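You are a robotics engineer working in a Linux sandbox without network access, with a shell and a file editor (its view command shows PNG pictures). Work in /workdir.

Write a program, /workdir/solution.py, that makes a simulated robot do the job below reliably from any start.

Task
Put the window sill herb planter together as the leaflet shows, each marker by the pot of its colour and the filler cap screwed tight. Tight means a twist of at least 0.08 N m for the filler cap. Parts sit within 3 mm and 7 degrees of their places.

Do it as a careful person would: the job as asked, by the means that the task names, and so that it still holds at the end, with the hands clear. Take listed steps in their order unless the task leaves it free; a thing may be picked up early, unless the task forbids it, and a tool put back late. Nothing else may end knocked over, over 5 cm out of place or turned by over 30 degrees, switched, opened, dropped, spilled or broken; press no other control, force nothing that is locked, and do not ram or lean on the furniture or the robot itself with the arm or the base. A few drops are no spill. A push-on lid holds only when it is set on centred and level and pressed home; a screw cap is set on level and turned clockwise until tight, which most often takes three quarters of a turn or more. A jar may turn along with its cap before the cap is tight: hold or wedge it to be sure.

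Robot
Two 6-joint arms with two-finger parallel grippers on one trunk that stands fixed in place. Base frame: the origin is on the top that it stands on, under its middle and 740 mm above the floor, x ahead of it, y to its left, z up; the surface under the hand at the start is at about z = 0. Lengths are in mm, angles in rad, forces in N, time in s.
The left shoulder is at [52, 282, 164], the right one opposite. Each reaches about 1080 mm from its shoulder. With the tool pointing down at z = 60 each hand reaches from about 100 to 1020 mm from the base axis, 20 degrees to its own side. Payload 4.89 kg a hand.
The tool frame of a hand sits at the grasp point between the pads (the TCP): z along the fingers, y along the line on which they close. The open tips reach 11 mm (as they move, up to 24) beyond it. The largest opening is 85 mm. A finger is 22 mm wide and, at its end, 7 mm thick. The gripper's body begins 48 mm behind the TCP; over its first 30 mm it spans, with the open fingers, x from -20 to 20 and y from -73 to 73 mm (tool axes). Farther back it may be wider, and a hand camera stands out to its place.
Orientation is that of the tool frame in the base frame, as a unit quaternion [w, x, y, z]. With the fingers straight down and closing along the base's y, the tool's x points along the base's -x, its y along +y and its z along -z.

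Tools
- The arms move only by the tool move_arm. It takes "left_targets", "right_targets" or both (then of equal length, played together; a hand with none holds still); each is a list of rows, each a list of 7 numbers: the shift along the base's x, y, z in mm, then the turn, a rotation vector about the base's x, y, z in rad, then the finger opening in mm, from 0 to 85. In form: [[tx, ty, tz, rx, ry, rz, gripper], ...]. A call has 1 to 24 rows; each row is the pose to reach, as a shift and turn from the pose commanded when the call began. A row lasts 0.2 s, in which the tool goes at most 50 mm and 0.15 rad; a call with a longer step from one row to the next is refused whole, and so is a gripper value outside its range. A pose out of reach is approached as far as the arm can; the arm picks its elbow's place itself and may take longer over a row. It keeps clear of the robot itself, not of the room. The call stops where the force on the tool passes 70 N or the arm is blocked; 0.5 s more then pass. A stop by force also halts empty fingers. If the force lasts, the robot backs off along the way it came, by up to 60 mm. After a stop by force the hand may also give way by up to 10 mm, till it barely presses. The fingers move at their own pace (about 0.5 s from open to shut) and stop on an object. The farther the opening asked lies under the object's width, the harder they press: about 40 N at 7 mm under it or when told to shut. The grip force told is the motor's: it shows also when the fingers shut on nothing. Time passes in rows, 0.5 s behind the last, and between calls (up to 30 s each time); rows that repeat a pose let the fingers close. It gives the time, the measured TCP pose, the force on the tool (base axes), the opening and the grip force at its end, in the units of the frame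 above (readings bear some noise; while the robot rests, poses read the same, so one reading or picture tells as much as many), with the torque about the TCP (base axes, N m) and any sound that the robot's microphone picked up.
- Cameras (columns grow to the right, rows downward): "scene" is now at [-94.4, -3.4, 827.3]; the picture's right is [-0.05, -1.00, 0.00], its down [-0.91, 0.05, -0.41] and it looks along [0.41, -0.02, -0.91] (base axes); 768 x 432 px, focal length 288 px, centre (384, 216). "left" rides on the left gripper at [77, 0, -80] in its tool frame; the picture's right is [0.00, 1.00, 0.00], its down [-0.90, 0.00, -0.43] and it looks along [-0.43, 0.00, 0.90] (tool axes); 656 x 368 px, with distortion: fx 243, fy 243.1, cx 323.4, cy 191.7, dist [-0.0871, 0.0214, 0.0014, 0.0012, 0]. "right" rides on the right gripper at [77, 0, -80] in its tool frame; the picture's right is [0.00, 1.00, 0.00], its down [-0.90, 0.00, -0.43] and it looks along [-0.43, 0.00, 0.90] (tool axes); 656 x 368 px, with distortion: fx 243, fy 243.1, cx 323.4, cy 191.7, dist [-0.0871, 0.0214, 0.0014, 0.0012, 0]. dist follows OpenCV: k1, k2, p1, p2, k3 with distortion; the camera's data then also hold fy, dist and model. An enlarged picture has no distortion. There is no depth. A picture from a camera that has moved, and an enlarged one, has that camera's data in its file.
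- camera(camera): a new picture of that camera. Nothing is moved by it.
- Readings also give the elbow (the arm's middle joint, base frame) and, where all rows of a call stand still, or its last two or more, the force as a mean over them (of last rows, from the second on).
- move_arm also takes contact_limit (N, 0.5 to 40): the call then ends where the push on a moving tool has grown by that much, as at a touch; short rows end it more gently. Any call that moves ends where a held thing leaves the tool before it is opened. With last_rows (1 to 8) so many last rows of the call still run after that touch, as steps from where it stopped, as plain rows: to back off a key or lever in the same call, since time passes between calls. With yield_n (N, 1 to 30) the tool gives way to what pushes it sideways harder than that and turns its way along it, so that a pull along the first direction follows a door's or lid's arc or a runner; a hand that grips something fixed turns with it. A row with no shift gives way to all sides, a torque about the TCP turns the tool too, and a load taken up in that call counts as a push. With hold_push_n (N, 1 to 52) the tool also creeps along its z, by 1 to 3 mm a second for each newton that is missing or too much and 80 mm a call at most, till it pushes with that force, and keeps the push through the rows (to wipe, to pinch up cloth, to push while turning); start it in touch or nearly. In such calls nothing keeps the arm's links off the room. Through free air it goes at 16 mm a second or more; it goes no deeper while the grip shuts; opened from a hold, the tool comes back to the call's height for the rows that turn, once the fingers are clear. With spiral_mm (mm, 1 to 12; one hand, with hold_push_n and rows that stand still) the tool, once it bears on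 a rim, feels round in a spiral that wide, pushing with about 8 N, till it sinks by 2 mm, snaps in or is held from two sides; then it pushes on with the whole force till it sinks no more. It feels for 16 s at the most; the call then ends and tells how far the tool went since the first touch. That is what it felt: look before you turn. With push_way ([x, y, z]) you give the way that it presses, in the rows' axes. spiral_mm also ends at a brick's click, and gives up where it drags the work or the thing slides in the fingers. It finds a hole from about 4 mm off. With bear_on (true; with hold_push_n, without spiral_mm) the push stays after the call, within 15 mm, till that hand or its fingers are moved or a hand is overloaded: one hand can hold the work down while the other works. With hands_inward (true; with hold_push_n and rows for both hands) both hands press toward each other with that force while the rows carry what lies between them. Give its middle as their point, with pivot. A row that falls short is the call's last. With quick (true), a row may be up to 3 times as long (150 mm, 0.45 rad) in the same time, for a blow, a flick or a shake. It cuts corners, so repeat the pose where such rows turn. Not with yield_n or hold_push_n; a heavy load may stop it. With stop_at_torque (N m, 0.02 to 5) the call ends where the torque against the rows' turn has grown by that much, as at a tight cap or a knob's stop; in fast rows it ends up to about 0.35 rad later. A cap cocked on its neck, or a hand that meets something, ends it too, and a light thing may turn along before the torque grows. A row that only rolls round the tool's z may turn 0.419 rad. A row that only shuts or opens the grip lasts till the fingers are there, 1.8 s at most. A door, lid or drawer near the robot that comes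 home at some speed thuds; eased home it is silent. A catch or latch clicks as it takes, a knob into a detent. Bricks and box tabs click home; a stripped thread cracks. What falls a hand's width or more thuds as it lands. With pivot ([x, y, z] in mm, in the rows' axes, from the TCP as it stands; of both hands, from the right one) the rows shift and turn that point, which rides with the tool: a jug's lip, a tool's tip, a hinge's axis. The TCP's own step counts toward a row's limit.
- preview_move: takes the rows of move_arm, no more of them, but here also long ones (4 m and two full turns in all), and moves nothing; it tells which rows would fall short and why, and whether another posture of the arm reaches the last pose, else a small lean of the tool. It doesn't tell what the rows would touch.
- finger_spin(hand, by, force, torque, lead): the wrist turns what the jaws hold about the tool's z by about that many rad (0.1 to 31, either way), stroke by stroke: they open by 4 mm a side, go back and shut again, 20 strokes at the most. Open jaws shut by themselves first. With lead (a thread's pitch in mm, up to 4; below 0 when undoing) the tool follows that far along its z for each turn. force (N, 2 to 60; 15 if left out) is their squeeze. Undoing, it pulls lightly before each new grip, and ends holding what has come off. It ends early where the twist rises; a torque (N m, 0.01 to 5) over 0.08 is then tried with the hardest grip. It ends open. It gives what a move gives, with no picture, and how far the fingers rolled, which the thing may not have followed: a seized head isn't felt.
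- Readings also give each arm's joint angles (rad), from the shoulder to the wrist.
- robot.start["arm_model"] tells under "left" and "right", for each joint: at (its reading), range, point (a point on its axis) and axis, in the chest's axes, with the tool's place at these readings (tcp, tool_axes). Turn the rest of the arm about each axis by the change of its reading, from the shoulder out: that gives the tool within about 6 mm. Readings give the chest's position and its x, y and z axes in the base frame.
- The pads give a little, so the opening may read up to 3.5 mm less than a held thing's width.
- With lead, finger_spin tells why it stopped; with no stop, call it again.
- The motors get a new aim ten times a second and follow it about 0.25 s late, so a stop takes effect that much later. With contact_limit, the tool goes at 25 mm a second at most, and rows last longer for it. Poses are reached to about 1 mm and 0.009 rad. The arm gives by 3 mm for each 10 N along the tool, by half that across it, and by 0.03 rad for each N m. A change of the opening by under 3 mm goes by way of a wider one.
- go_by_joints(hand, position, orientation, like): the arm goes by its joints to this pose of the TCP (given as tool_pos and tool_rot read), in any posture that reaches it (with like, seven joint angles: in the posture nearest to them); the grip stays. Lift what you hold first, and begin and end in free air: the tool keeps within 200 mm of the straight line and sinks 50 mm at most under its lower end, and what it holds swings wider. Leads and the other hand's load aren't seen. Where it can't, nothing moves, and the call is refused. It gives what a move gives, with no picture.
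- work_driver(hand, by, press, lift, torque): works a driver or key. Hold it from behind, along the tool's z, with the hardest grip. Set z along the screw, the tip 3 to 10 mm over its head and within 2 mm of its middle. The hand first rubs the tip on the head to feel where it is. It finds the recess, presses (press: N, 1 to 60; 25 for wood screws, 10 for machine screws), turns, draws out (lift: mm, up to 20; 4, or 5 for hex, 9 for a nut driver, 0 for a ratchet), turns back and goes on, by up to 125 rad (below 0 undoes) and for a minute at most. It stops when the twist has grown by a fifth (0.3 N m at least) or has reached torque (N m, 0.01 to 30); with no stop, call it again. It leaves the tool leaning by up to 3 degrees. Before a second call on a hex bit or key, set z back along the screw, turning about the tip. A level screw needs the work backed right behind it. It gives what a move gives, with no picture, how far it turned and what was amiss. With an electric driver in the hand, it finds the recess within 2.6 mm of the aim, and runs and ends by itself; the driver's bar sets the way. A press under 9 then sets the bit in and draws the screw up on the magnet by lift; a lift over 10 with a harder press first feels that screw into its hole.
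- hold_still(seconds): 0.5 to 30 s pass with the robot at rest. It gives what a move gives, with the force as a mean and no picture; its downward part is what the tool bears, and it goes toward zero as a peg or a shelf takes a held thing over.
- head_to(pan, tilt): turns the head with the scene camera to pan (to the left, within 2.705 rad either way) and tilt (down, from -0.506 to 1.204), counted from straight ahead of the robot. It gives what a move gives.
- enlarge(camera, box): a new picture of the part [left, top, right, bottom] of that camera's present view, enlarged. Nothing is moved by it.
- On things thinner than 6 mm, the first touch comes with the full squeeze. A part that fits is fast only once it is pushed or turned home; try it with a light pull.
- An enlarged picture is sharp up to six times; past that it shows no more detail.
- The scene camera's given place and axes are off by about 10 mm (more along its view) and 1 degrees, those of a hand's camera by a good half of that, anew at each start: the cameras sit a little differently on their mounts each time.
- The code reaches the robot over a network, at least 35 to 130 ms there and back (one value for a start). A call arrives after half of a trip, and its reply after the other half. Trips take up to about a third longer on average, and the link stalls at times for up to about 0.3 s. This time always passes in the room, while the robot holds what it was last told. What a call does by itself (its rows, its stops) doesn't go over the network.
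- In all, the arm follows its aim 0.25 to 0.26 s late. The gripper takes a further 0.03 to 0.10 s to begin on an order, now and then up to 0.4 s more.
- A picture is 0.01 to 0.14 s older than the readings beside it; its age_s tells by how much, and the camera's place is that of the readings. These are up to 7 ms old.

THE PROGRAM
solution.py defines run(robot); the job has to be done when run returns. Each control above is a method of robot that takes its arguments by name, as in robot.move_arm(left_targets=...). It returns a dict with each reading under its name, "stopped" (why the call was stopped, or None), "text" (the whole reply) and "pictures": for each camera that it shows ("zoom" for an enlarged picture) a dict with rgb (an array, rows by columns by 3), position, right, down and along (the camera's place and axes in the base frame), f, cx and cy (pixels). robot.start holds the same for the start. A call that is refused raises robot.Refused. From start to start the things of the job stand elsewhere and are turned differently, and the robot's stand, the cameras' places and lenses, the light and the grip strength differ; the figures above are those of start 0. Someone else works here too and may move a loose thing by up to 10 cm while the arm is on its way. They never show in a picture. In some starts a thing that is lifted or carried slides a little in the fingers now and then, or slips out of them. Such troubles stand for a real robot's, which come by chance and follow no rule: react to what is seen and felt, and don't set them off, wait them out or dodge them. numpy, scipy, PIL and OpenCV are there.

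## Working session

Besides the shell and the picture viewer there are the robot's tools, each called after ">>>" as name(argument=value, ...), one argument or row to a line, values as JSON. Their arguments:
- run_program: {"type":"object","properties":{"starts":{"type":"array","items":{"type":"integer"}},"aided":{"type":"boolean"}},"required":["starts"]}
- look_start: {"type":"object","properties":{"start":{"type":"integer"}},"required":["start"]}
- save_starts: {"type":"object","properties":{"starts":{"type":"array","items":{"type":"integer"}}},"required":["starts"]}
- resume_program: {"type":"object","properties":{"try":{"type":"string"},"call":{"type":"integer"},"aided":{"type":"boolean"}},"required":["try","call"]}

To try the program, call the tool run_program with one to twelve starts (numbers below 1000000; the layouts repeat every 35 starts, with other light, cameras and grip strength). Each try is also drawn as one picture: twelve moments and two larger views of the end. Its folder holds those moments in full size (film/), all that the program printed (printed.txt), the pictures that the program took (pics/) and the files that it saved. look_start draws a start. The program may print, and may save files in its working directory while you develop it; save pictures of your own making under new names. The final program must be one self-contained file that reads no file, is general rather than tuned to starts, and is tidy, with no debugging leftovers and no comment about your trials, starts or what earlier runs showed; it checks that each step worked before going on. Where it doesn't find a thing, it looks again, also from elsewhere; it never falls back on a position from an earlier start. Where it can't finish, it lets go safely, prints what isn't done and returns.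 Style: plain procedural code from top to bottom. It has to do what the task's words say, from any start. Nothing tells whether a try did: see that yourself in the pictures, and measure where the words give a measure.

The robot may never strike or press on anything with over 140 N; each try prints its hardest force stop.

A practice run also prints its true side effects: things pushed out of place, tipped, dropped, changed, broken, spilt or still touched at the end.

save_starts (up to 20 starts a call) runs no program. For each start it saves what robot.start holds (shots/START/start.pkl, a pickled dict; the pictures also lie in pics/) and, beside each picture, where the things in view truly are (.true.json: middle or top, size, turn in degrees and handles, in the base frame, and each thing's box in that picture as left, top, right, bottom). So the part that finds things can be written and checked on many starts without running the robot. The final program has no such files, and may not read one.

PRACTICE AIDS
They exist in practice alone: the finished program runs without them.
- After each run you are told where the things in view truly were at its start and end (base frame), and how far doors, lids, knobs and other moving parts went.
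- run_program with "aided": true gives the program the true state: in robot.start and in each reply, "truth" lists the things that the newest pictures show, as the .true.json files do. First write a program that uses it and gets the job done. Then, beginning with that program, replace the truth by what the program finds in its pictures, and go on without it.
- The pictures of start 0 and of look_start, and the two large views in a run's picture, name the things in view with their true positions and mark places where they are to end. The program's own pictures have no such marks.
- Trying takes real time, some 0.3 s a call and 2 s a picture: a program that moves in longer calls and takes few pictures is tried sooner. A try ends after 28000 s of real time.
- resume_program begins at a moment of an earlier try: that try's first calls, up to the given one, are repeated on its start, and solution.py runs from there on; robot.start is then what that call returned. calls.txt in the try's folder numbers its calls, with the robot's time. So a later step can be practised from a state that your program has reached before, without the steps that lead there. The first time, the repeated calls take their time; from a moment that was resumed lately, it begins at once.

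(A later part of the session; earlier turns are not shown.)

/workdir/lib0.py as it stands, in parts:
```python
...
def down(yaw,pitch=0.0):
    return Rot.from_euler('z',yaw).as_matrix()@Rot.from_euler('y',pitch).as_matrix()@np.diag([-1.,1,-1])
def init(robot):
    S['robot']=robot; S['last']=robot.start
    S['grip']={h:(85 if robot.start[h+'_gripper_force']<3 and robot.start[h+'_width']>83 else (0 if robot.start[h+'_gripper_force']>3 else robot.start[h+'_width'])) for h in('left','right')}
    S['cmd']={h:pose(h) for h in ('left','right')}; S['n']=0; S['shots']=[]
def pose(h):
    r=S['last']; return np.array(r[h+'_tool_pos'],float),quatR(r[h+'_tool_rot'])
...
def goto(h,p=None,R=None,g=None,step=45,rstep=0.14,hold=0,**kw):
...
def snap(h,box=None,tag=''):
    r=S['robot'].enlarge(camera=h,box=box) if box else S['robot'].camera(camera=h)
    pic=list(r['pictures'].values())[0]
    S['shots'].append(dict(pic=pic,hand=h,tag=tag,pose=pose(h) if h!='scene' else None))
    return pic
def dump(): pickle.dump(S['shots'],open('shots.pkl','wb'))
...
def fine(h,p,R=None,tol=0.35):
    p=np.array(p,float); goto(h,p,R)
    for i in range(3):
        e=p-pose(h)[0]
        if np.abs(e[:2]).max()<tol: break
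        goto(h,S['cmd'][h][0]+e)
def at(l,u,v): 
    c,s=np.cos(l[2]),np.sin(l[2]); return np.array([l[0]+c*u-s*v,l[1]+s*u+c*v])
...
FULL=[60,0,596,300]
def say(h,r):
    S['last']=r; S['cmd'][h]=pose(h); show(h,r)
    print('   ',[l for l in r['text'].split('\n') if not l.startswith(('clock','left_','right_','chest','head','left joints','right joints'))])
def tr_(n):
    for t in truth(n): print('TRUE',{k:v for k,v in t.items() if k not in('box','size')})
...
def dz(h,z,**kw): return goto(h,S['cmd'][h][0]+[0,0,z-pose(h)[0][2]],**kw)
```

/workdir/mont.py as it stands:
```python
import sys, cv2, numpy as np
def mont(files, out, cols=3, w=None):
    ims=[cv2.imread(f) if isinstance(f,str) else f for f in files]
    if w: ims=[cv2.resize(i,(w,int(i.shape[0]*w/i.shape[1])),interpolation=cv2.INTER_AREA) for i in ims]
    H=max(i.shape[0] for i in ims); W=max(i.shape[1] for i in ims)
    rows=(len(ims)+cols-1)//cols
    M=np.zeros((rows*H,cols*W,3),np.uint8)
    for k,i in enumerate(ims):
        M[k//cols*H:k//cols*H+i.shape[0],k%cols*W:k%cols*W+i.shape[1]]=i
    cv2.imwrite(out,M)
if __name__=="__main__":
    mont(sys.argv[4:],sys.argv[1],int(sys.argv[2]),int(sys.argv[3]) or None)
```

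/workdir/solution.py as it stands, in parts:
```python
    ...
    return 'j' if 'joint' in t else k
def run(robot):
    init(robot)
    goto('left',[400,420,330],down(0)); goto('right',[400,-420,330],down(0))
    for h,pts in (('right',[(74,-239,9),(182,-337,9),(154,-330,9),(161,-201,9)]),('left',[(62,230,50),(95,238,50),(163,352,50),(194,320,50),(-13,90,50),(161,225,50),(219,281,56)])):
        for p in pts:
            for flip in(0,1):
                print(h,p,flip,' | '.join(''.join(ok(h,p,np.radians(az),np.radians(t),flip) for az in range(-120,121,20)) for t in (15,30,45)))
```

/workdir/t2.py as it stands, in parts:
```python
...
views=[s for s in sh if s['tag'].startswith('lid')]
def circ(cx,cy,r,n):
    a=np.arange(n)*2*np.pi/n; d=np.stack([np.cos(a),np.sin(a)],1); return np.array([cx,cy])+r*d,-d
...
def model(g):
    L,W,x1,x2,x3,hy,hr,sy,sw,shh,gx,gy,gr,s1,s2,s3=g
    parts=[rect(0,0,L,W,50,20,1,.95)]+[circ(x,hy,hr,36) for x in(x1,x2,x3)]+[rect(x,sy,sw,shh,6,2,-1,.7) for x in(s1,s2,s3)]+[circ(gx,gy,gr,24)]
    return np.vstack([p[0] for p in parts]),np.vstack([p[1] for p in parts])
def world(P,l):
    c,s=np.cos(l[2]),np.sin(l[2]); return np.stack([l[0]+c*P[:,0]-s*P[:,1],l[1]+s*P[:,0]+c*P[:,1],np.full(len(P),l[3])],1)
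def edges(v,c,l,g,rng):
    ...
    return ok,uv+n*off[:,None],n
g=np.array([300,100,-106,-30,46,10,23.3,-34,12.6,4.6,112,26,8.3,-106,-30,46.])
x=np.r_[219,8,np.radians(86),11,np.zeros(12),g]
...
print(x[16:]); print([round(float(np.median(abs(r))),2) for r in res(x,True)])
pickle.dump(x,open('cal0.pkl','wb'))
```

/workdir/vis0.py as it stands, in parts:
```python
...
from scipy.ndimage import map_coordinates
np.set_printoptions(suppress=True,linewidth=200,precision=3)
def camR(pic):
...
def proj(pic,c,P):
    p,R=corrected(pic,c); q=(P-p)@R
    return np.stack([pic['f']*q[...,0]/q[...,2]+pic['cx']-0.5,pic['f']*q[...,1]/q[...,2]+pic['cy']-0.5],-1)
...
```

```bash
cd /workdir && python3 - <<'E'
import pickle,numpy as np
x=pickle.load(open('cal0.pkl','rb'))
src=open('lib0.py').read()+'\n'+open('vis0.py').read().replace("precision=3","precision=2")+'\n'
t2=open('t2.py').read()
src+=t2[t2.index('def circ'):t2.index('g=np.array([300')]
src+=f'''
CAL={{'right':np.array({[float(a) for a in x[4:10]]}),'left':np.array({[float(a) for a in x[10:16]]})}}
G=np.array([300,100,-106,-30,46,10,23.4,-34,12.8,4.4,113,26,8.4,-106,-30,46.])
def lidfit(h,L):
    v=dict(pic=snap(h,FULL,'lid')); c=CAL[h]; l=np.array([*L[:3],72.])
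    for rng in (8,6,4,2,2):
        e=edges(v,c,l,G,rng)
        f=lambda q:((proj(v['pic'],c,world(model(G)[0],[*q,72]))-e[1])*e[2]).sum(1)[e[0]]
        l[:3]=least_squares(f,l[:3],loss='cauchy',f_scale=max(.3,rng/8),x_scale='jac').x
    print('LID',l[:2],np.degrees(l[2]),np.median(abs(f(l[:3]))),e[0].sum())
    return l
'''
open('base1.py','w').write(src)
open('solution.py','w').write(src+'''
def run(robot):
    init(robot)
    h='right'
    L=[398,-40,np.radians(-94.3)]
    goto(h,[420,-38,240],down(0)); L=lidfit(h,L)
    H=[442,-310,np.radians(-91.7)]
    R=down(L[2]+np.pi/2)
    t=at(H,-35.3,31); goto(h,[*t,200],down(0),g=45); fine(h,[*t,115]); dz(h,89,step=10); goto(h,g=0); dz(h,220,step=20)
    n=at(L,113,26)+[1.2,0]
    goto(h,[*n,220],R); fine(h,[*n,165]); snap(h,FULL,'tubehover'); dz(h,95,step=5,contact_limit=6); tr_('tube')
    if pose(h)[0][2]>110:
        r=robot.move_arm(right_targets=[[0,0,0,0,0,0,0]]*3,hold_push_n=8,spiral_mm=4); say(h,r); tr_('tube')
        dz(h,95,step=5,contact_limit=6); tr_('tube')
    goto(h,g=45); dz(h,220); L=lidfit(h,L)
    t=at(H,35,31); goto(h,[*t,220],down(0),g=40); fine(h,[*t,130]); dz(h,107,step=10); goto(h,g=0); dz(h,220,step=20)
    n=at(L,113,26)+[0,1.0]
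    goto(h,[*n,220],R); fine(h,[*n,206]); snap(h,FULL,'stickhover'); dz(h,115,step=5,contact_limit=4); tr_('stick')
    if pose(h)[0][2]>150:
        r=robot.move_arm(right_targets=[[0,0,0,0,0,0,0]]*3,hold_push_n=8,spiral_mm=4); say(h,r); tr_('stick')
        dz(h,115,step=5,contact_limit=4); tr_('stick')
    goto(h,g=40); dz(h,220); tr_('stick'); snap(h,FULL,'stickin')
    goto(h,[400,-400,300],down(0))
    h='left'
    for t,u,off in (((339,291),-106,2.0),):
        goto(h,[*t,200],down(0),g=75); fine(h,[*t,95]); dz(h,64,step=10); goto(h,g=0); dz(h,200,step=20)
        n=at(L,u,10)+[off,0]
        goto(h,[*n,200],R); fine(h,[*n,145]); snap(h,FULL,'cuphover'); dz(h,85,step=5,contact_limit=6); tr_('cup')
        goto(h,g=75); dz(h,220); snap(h,FULL,'cupin')
    for t,u,off in (((525,325),-106,2.0),):
        goto(h,[*t,200],down(0),g=70); fine(h,[*t,130]); dz(h,70,step=10); goto(h,g=0); dz(h,220,step=20)
        n=at(L,u,10)+[off,0]
        goto(h,[*n,220],R); fine(h,[*n,165]); snap(h,FULL,'pothover'); dz(h,95,step=5,contact_limit=6); tr_('basil pot')
        goto(h,g=70); dz(h,240); snap(h,FULL,'potin')
    goto(h,[400,400,300],down(0))
    h='right'
    goto(h,[420,-38,260],down(0)); L=lidfit(h,L)
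    t=at(H,0,-29.5); goto(h,[*t,200],down(H[2]+np.pi/2),g=46); fine(h,[*t,85]); dz(h,58,step=10); goto(h,g=0); dz(h,200,step=20)
    n=at(L,-106,-34)
    goto(h,[*n,200],R); fine(h,[*n,128]); snap(h,FULL,'markerhover'); dz(h,95,step=3,contact_limit=6); tr_('basil marker')
    goto(h,g=46); dz(h,240); snap(h,FULL,'markerin'); tr_('basil')
    dump()
''')
E
```

```text
(no output)
```

>>> resume_program(
  try="008_start0",
  call=55,
  aided=true,
)

```text
start 0: the program ran to its end; ended at 241 s after 98 calls; force stops 0; side effects: none; picture: runs/012_start0/film.png
truly, at the start (base frame, mm): planter trough middle [387.0, -38.0, 33.0], turned -89.0 degrees; planter lid middle [219.0, 8.0, 13.0], turned 86.0 degrees; wick cup middle [161.0, 225.0, 30.0], turned -105.0 degrees; basil pot middle [525.0, 325.0, 51.0], turned 157.0 degrees; basil marker middle [412.0, -309.0, 30.0], turned -92.0 degrees; wick cup middle [339.0, 291.0, 30.0], turned -142.0 degrees; sage pot middle [414.0, 193.0, 51.0], turned -56.0 degrees; sage marker middle [411.0, -364.0, 30.0], turned -92.0 degrees; wick cup middle [62.0, 230.0, 30.0], turned 79.0 degrees; chives pot middle [335.0, 189.0, 54.0], turned -5.0 degrees; chives marker middle [414.0, -254.0, 30.0], turned -92.0 degrees; gauge tube middle [473.0, -276.0, 49.0], turned -92.0 degrees; float stick middle [471.0, -346.0, 56.0], turned -92.0 degrees; filler cap middle [202.0, -221.0, 8.0], turned -102.0 degrees; leaflet middle [585.0, 21.0, 133.0], turned -88.0 degrees; parts holder middle [442.0, -310.0, 14.0], turned -92.0 degrees
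truly, at the end (base frame, mm): planter trough middle [412.0, -43.0, 33.0], turned -101.0 degrees; planter lid middle [412.0, -43.0, 72.0], turned -101.0 degrees; wick cup middle [161.0, 225.0, 30.0], turned -105.0 degrees; basil pot middle [445.0, 59.0, 87.0], turned 152.0 degrees; basil marker middle [400.0, 68.0, 74.0], turned -102.0 degrees; wick cup middle [444.0, 59.0, 57.0], turned -142.0 degrees; sage pot middle [414.0, 193.0, 51.0], turned -56.0 degrees; sage marker middle [411.0, -364.0, 30.0], turned -92.0 degrees; wick cup middle [62.0, 230.0, 30.0], turned 79.0 degrees; chives pot middle [335.0, 189.0, 54.0], turned -5.0 degrees; chives marker middle [414.0, -254.0, 30.0], turned -92.0 degrees; gauge tube middle [416.0, -159.0, 60.0], turned -112.0 degrees; float stick middle [416.0, -159.0, 72.0], turned -95.0 degrees; filler cap middle [372.0, -150.0, 80.0], turned -113.0 degrees; leaflet middle [590.0, 20.0, 133.0], turned -89.0 degrees; door panel middle [296.0, 497.0, 74.0], turned -90.0 degrees
.2, 0.4, 0.2] T [-0.02, 0.0, 0.01] None  t 220.2
 r at [418.9 -37.2 258.8] err [-1.1  0.8 -1.2] [-0. -0.  0.] w 39.9 0.0 F [-0.4, 0.0, -0.4] T [-0.01, 0.01, 0.01] None  t 222.6
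LID [413.39 -42.64] -101.51175756537357 0.14169199113449632 263
 r at [ 408.8 -307.1  200.8] err [-3.7  2.   0.8] [ 0.01 -0.    0.01] w 46.1 0.1 F [0.4, 0.8, 0.2] T [-0.03, -0.01, 0.0] None  t 224.8
 r at [ 412.8 -310.4   84.2] err [ 0.3 -1.3 -0.8] [ 0.   -0.    0.01] w 46.1 0.0 F [-0.1, 0.2, 0.3] T [-0.01, -0.02, 0.05] None  t 226.1
 r at [ 412.8 -309.4   84.5] err [ 0.6 -1.6 -1.3] [ 0.   -0.    0.01] w 46.1 0.0 F [1.0, 1.0, 0.5] T [0.01, -0.01, -0.01] None  t 226.9
 r at [ 413.2 -308.5   58.7] err [ 1.  -0.7 -0.6] [ 0.   -0.    0.01] w 46.1 0.1 F [0.5, 0.1, 0.2] T [0.0, 0.01, 0.02] None  t 228.1
 r at [ 413.1 -308.6   58.8] err [ 0.9 -0.8 -0.5] [ 0.   -0.    0.01] w 34.3 39.4 F [0.2, -0.3, 0.1] T [0.03, 0.02, 0.0] None  t 229.7
 r at [ 414.9 -308.   200.3] err [ 2.7 -0.2 -0.2] [ 0.   -0.    0.01] w 34.3 39.6 F [0.7, 0.3, -1.1] T [0.03, -0.04, -0.03] None  t 231.9
 r at [403.9  67.7 198.2] err [ 2.7 -0.3 -1.8] [ 0.   -0.    0.01] w 34.3 39.7 F [-0.4, -0.4, -0.8] T [0.0, -0.02, -0.03] None  t 234.5
 r at [401.2  68.8 128.6] err [-0.   0.8  0.6] [ 0.   -0.    0.01] w 34.3 39.5 F [-0.2, -0.3, 0.4] T [0.0, 0.01, 0.01] None  t 235.5
 r at [401.3  67.9 128.5] err [0.  0.7 1.1] [ 0.   -0.    0.01] w 34.3 39.4 F [0.0, -0.2, 0.1] T [-0.01, -0.01, 0.0] None  t 236.3
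 r at [401.2  67.1 119.6] err [-0.1 -0.1 25.7] [-0.   -0.    0.01] w 34.3 39.8 F [-0.1, 0.1, 1.0] T [0.01, -0.02, -0.02] stopped in row 6 (right hand): the force on the tool changed by as much as was asked; the commanded pose now lies on the row's line, as far along as the tool got  t 238.2
    ["stopped in row 6 (right hand): the force on the tool changed by as much as was asked; the commanded pose now lies on the row's line, as far along as the tool got"]
TRUE {'name': 'basil marker', 'centre': [400.0, 67.0, 91.0], 'yaw': -96.0, 'tilt': 0, 'foot_top_z': [71.0, 111.0]}
 r at [401.2  67.1 119.6] err [0. 0. 0.] [0. 0. 0.] w 46.5 0.1 F [-0.9, -0.3, -0.3] T [0.0, 0.01, 0.01] None  t 239.3
 r at [401.4  67.3 241.7] err [0.2 0.2 1.7] [ 0. -0.  0.] w 46.5 0.0 F [-0.1, 0.0, 0.3] T [0.01, 0.02, 0.01] None  t 240.7
TRUE {'name': 'basil pot', 'centre': [445.0, 59.0, 87.0], 'yaw': 152.0, 'tilt': 0, 'foot_top_z': [36.0, 138.0]}
TRUE {'name': 'basil marker', 'centre': [400.0, 68.0, 74.0], 'yaw': -102.0, 'tilt': 0, 'foot_top_z': [54.0, 94.0]}
```

```bash
cd /workdir && grep -E "TRUE|LID|stopped|spiral|\[\"|\['" runs/012_start0/printed.txt | cut -c1-330 | grep -v "^    \[\"stopped in row"; python3 -c "
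import pickle,cv2
from mont import mont
sh=pickle.load(open('runs/012_start0/shots.pkl','rb'))
print([s['tag'] for s in sh])
mont([s['pic']['rgb'][...,::-1].copy() for s in sh],'v/m.png',3,640)
"
```

```text
LID [401.14 -44.11] -95.69202877204056 0.331667377411644 67
 r at [ 416.  -160.4   99.6] err [0.1 0.7 5.2] [ 0.  0. -0.] w 20.4 38.1 F [-0.1, 0.5, -0.1] T [0.01, 0.0, 0.01] stopped in row 15 (right hand): the force on the tool changed by as much as was asked; the commanded pose now lies on the row's line, as far along as the tool got  t 138.2
TRUE {'name': 'gauge tube', 'centre': [415.0, -160.0, 60.0], 'yaw': -110.0, 'tilt': 0, 'foot_top_z': [19.0, 100.0]}
LID [412.18 -43.62] -101.3415947989478 0.0774625740825809 294
 r at [ 415.2 -157.9  198.9] err [ 1.   0.6 83.3] [0.   0.   0.01] w 12.6 39.8 F [0.4, 0.2, 2.3] T [0.02, 0.03, 0.0] stopped in row 3 (right hand): the force on the tool changed by as much as was asked; the commanded pose now lies on the row's line, as far along as the tool got  t 155.8
TRUE {'name': 'float stick', 'centre': [415.0, -158.0, 148.0], 'yaw': -97.0, 'tilt': 0, 'foot_top_z': [100.0, 195.0]}
 r at [ 417.4 -159.9  124.2] err [0. 0. 0.] [0. 0. 0.] w 12.6 39.5 F [0.1, -0.8, -0.3] T [0.0, -0.04, 0.04] stopped in row 3 (right hand): it sank and bears again, or is held from two sides; the commanded pose is now the measured one  t 167.2
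    ['the right tool went since the first touch: [2.1, -2.2, -74.3]', 'stopped in row 3 (right hand): it sank and bears again, or is held from two sides; the commanded pose is now the measured one']
TRUE {'name': 'float stick', 'centre': [416.0, -160.0, 73.0], 'yaw': -97.0, 'tilt': 2, 'foot_top_z': [26.0, 121.0]}
 r at [ 417.4 -159.8  124.3] err [0.  0.1 9.3] [0. 0. 0.] w 12.6 40.0 F [0.2, 0.2, 1.2] T [0.03, -0.01, 0.0] stopped in row 2 (right hand): the force on the tool changed by as much as was asked; the commanded pose now lies on the row's line, as far along as the tool got  t 168.3
TRUE {'name': 'float stick', 'centre': [416.0, -160.0, 73.0], 'yaw': -97.0, 'tilt': 2, 'foot_top_z': [26.0, 121.0]}
TRUE {'name': 'float stick', 'centre': [416.0, -160.0, 72.0], 'yaw': -95.0, 'tilt': 0, 'foot_top_z': [24.0, 119.0]}
 l at [444.   58.6  92.9] err [0.3 0.3 7.5] [ 0. -0. -0.] w 50.7 37.1 F [-0.2, 0.3, 1.0] T [-0.05, 0.05, -0.05] stopped in row 13 (left hand): the force on the tool changed by as much as was asked; the commanded pose now lies on the row's line, as far along as the tool got  t 192.0
TRUE {'name': 'wick cup', 'centre': [161.0, 225.0, 30.0], 'yaw': -105.0, 'tilt': 0, 'foot_top_z': [0.0, 59.0]}
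TRUE {'name': 'wick cup', 'centre': [444.0, 59.0, 58.0], 'yaw': -143.0, 'tilt': 0, 'foot_top_z': [29.0, 88.0]}
TRUE {'name': 'wick cup', 'centre': [62.0, 230.0, 30.0], 'yaw': 79.0, 'tilt': 0, 'foot_top_z': [0.0, 59.0]}
 l at [444.9  59.  107.7] err [-0.1 -0.2 13.2] [0.   0.   0.01] w 45.6 39.2 F [0.7, -0.3, 1.7] T [-0.01, 0.0, -0.01] stopped in row 14 (left hand): the force on the tool changed by as much as was asked; the commanded pose now lies on the row's line, as far along as the tool got  t 215.3
TRUE {'name': 'basil pot', 'centre': [445.0, 59.0, 87.0], 'yaw': 152.0, 'tilt': 0, 'foot_top_z': [36.0, 138.0]}
LID [413.39 -42.64] -101.51175756537357 0.14169199113449632 263
 r at [401.2  67.1 119.6] err [-0.1 -0.1 25.7] [-0.   -0.    0.01] w 34.3 39.8 F [-0.1, 0.1, 1.0] T [0.01, -0.02, -0.02] stopped in row 6 (right hand): the force on the tool changed by as much as was asked; the commanded pose now lies on the row's line, as far along as the tool got  t 238.2
TRUE {'name': 'basil marker', 'centre': [400.0, 67.0, 91.0], 'yaw': -96.0, 'tilt': 0, 'foot_top_z': [71.0, 111.0]}
TRUE {'name': 'basil pot', 'centre': [445.0, 59.0, 87.0], 'yaw': 152.0, 'tilt': 0, 'foot_top_z': [36.0, 138.0]}
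TRUE {'name': 'basil marker', 'centre': [400.0, 68.0, 74.0], 'yaw': -102.0, 'tilt': 0, 'foot_top_z': [54.0, 94.0]}
['lid', 'tubehover', 'lid', 'stickhover', 'stickin', 'cuphover', 'cupin', 'pothover', 'potin', 'lid', 'markerhover', 'markerin']
```

View /workdir/v/m.png

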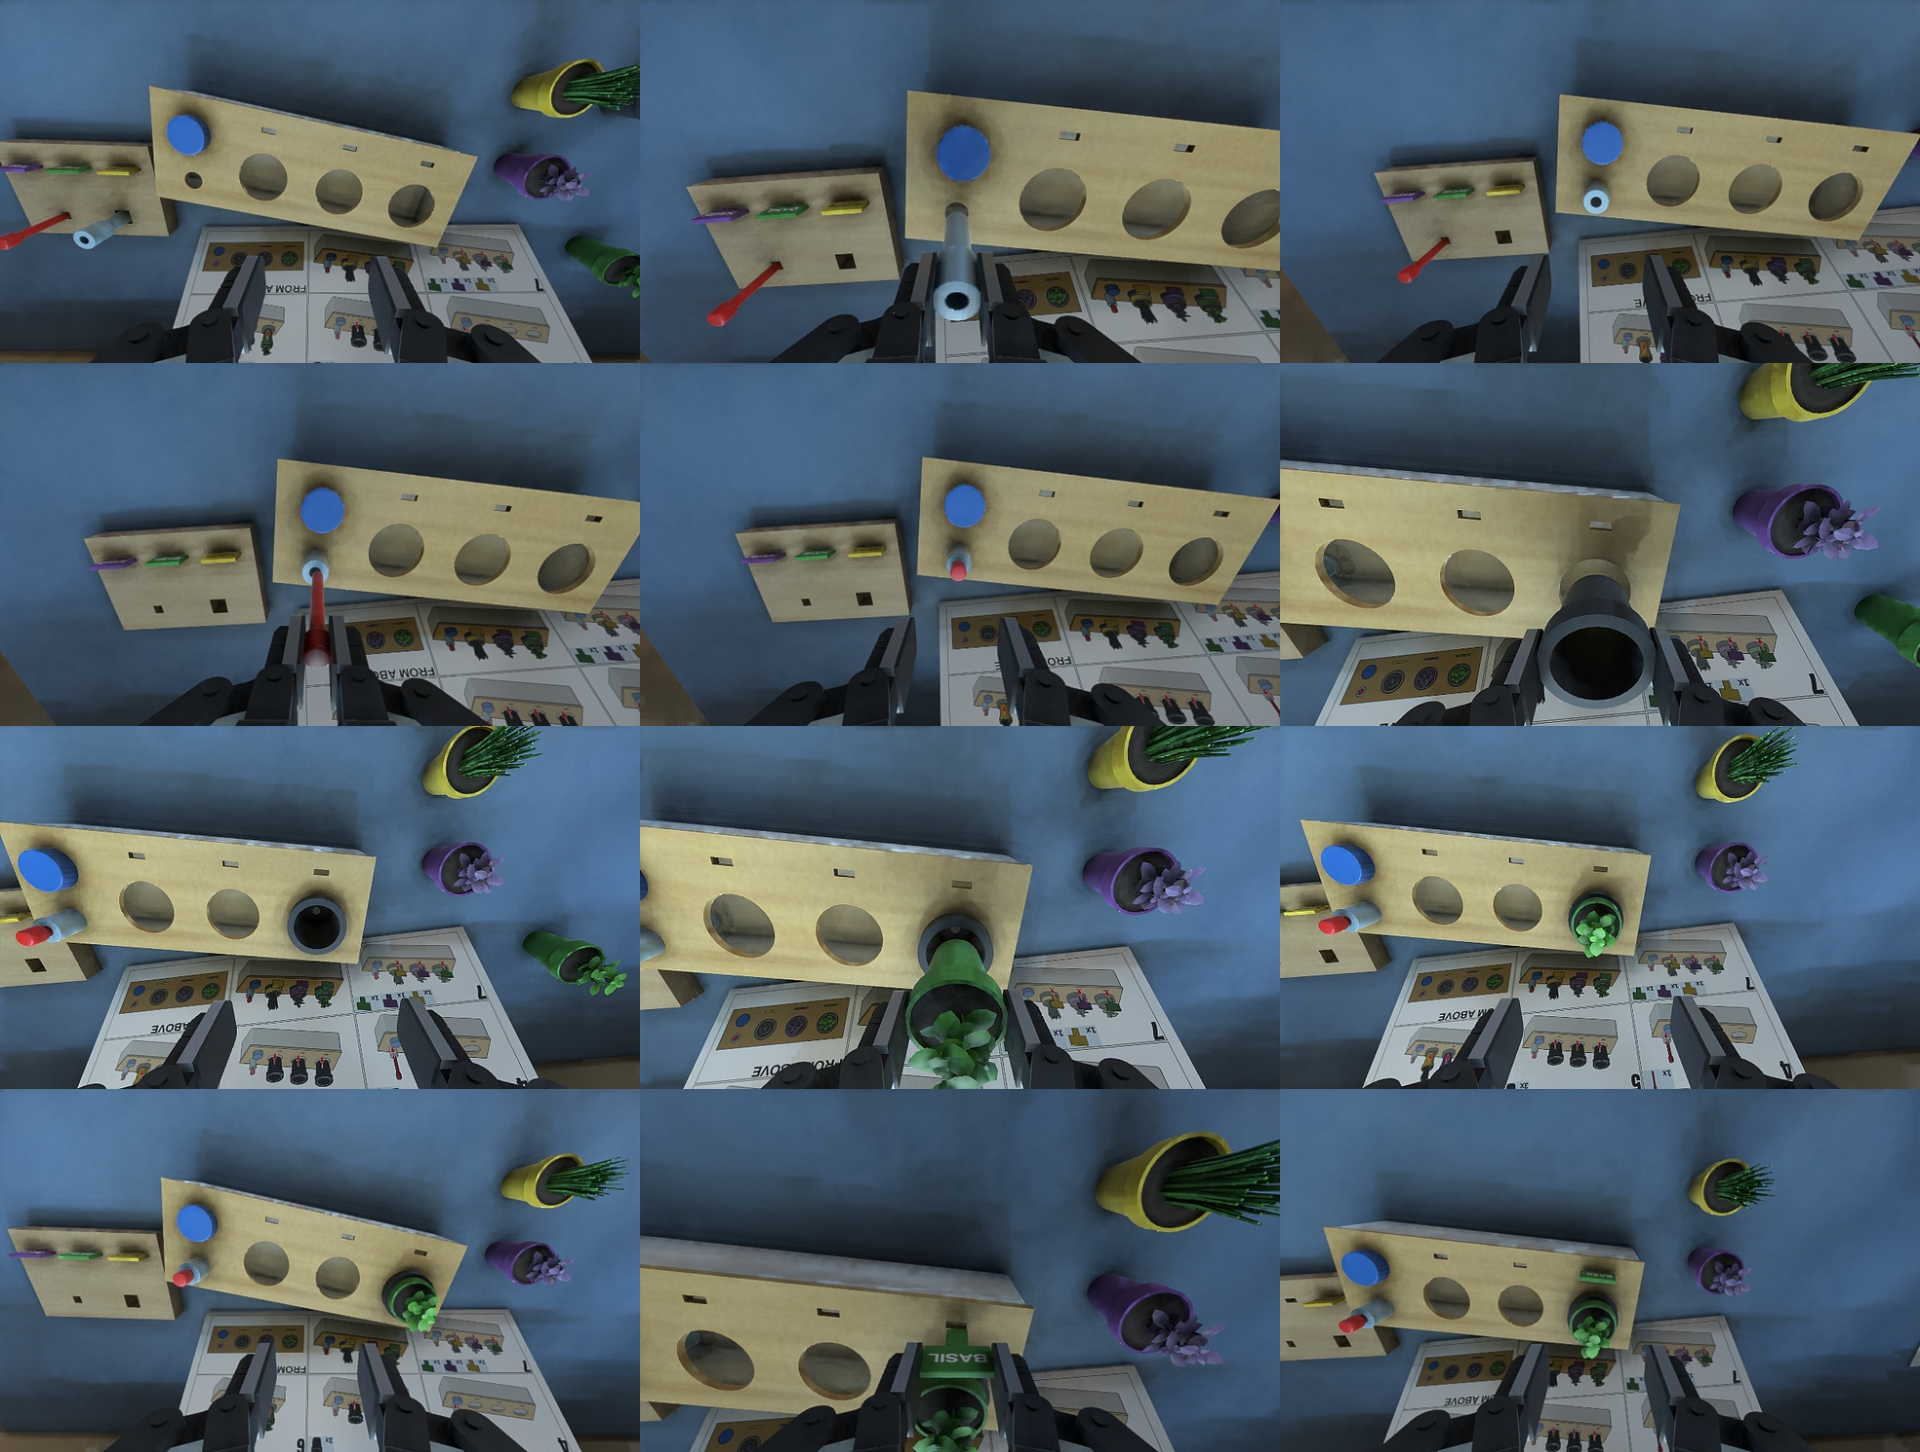

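```bash
cd /workdir && df -h . /tmp | cat; du -sh runs
cat runs/012_start0/pics/$(ls runs/012_start0/pics | grep zoom.json | head -1); echo; cat start0/pics/000_left.json; python3 - <<'E'
import pickle,numpy as np
s=pickle.load(open('/workdir/shots/0/start.pkl','rb'))
print({k:v for k,v in s['pictures']['left'].items() if k!='rgb'})
print(s['arm_model']['right'])
print([k for k in s])
for r in ('010_start1','010_start13','012_start0'):
    sh=pickle.load(open(f'/workdir/runs/{r}/shots.pkl','rb'))
    for x in sh:
        if x['hand']=='scene': continue
        im=x['pic']['rgb'].astype(float)+4; a=np.log(im[...,0]/im[...,1]); b=np.log(im[...,2]/im[...,1])
        m=(a>-.55)&(a<-.15)&(b>.12)&(b<.45); w=(a>0.02)&(b<-.2)&(b>-.5)&(im[...,0]>110)
        print(r,x['hand'],np.median(im[m],0),np.percentile(im[w],75,axis=0))
E
```

```text
Filesystem      Size  Used Avail Use% Mounted on
/dev/vda        252G  1.7G   80G   3% /
/dev/vda        252G  1.7G   80G   3% /
250M	runs
{"position": [343.7, -37.2, 321.8], "right": [-0.0007, 1.0, -0.0], "down": [0.9014, 0.0007, 0.433], "along": [0.433, 0.0003, -0.9014], "f": 270.6, "cx": 324.2, "cy": 236.7, "age_s": 0.036}
{"position": [419.4, 261.0, 402.2], "right": [-0.0016, 1.0, -0.001], "down": [0.9023, 0.0018, 0.4311], "along": [0.4311, -0.0002, -0.9023], "f": 243.0, "cx": 323.4, "cy": 191.7, "fy": 243.1, "dist": [-0.0871, 0.0214, 0.0014, 0.0012, 0], "model": "radial", "age_s": 0.024}{'position': array([419.4, 261. , 402.2]), 'right': array([-0.0016,  1.    , -0.001 ]), 'down': array([0.9023, 0.0018, 0.4311]), 'along': array([ 4.311e-01, -2.000e-04, -9.023e-01]), 'f': 243.0, 'cx': 323.4, 'cy': 191.7, 'fy': 243.1, 'dist': array([-0.0871,  0.0214,  0.0014,  0.0012,  0.    ]), 'model': 'radial', 'age_s': 0.024}
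{'at': [0.21642, 0.04922, 0.0, 1.57603, 1.62525, 1.5708, 0.21677], 'range': [[-2.96706, 2.96706], [-1.65806, 1.95477], [0.0, 0.0], [0.03491, 2.86234], [-1.15192, 4.76475], [-2.96706, 2.96706], [-3.05433, 3.05433]], 'point': [[60.0, -420.0, 0.0], [30.4, -285.2, 0.0], [30.4, -285.2, 0.0], [78.9, -408.7, 424.5], [461.2, -324.6, 403.2], [433.9, -200.6, 403.2], [531.6, -179.1, 303.3]], 'axis': [[0.0, 0.0, 1.0], [-0.2147, 0.9767, 0.0], [0.0, 0.0, 0.0], [-0.2147, 0.9767, 0.0], [0.2147, -0.9767, 0.0], [-0.9767, -0.2147, -0.0002], [0.0002, 0.0001, -1.0]], 'slides': [False, False, False, False, False, False, False], 'tcp': [531.6, -179.1, 161.2], 'tool_axes': [[-1.0, 0.0004, -0.0002], [0.0004, 1.0, 0.0001], [0.0002, 0.0001, -1.0]]}
['stopped', 'text', 'clock', 'left_tool_pos', 'left_tool_rot', 'left_force', 'left_ft_torque', 'left_width', 'left_gripper_force', 'left_joint angles', 'left_elbow', 'right_tool_pos', 'right_tool_rot', 'right_force', 'right_ft_torque', 'right_width', 'right_gripper_force', 'right_joint angles', 'right_elbow', 'chest position', 'chest axes', 'head pan, tilt', 'pictures', 'arm_model']
010_start1 left [ 66.  98. 130.] [133. 126. 100.]
010_start1 right [ 73.  99. 127.] [136. 126. 102.]
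010_start1 left [ 65.  96. 126.] [131. 122.  90.]
010_start1 left [ 70. 103. 138.] [128. 123.  98.]
010_start1 right [ 74. 105. 138.] [160. 149. 120.]
010_start1 right [ 85. 116. 151.] [190. 185. 141.]
010_start13 left [ 59.  81. 105.] [176. 167. 123.]
010_start13 right [ 86. 114. 145.] [190. 171. 124.]
010_start13 left [ 69.  93. 118.] [184. 173. 125.]
010_start13 left [ 61.  84. 110.] [176. 166. 123.]
010_start13 right [ 85. 107. 135.] [189. 170. 122.]
010_start13 right [ 81. 108. 138.] [193.   173.25 124.  ]
012_start0 right [ 64.  88. 112.] [165. 159. 123.]
012_start0 right [ 66.  90. 114.] [159. 152. 116.]
012_start0 right [ 67.  92. 119.] [157. 150. 115.]
012_start0 right [ 68.  93. 120.] [159. 153. 117.]
012_start0 right [ 68.  93. 120.] [158. 152. 116.]
012_start0 left [ 64.  88. 110.] [184. 178. 133.]
012_start0 left [ 74. 102. 131.] [191. 185. 140.]
012_start0 left [ 74. 101. 127.] [199. 193. 145.]
012_start0 left [ 76. 105. 136.] [189. 184. 138.]
012_start0 right [ 73. 101. 131.] [181. 174. 134.]
012_start0 right [ 59.  81. 104.] [157. 150. 114.]
012_start0 right [ 65.  92. 121.] [159. 152. 115.]
```

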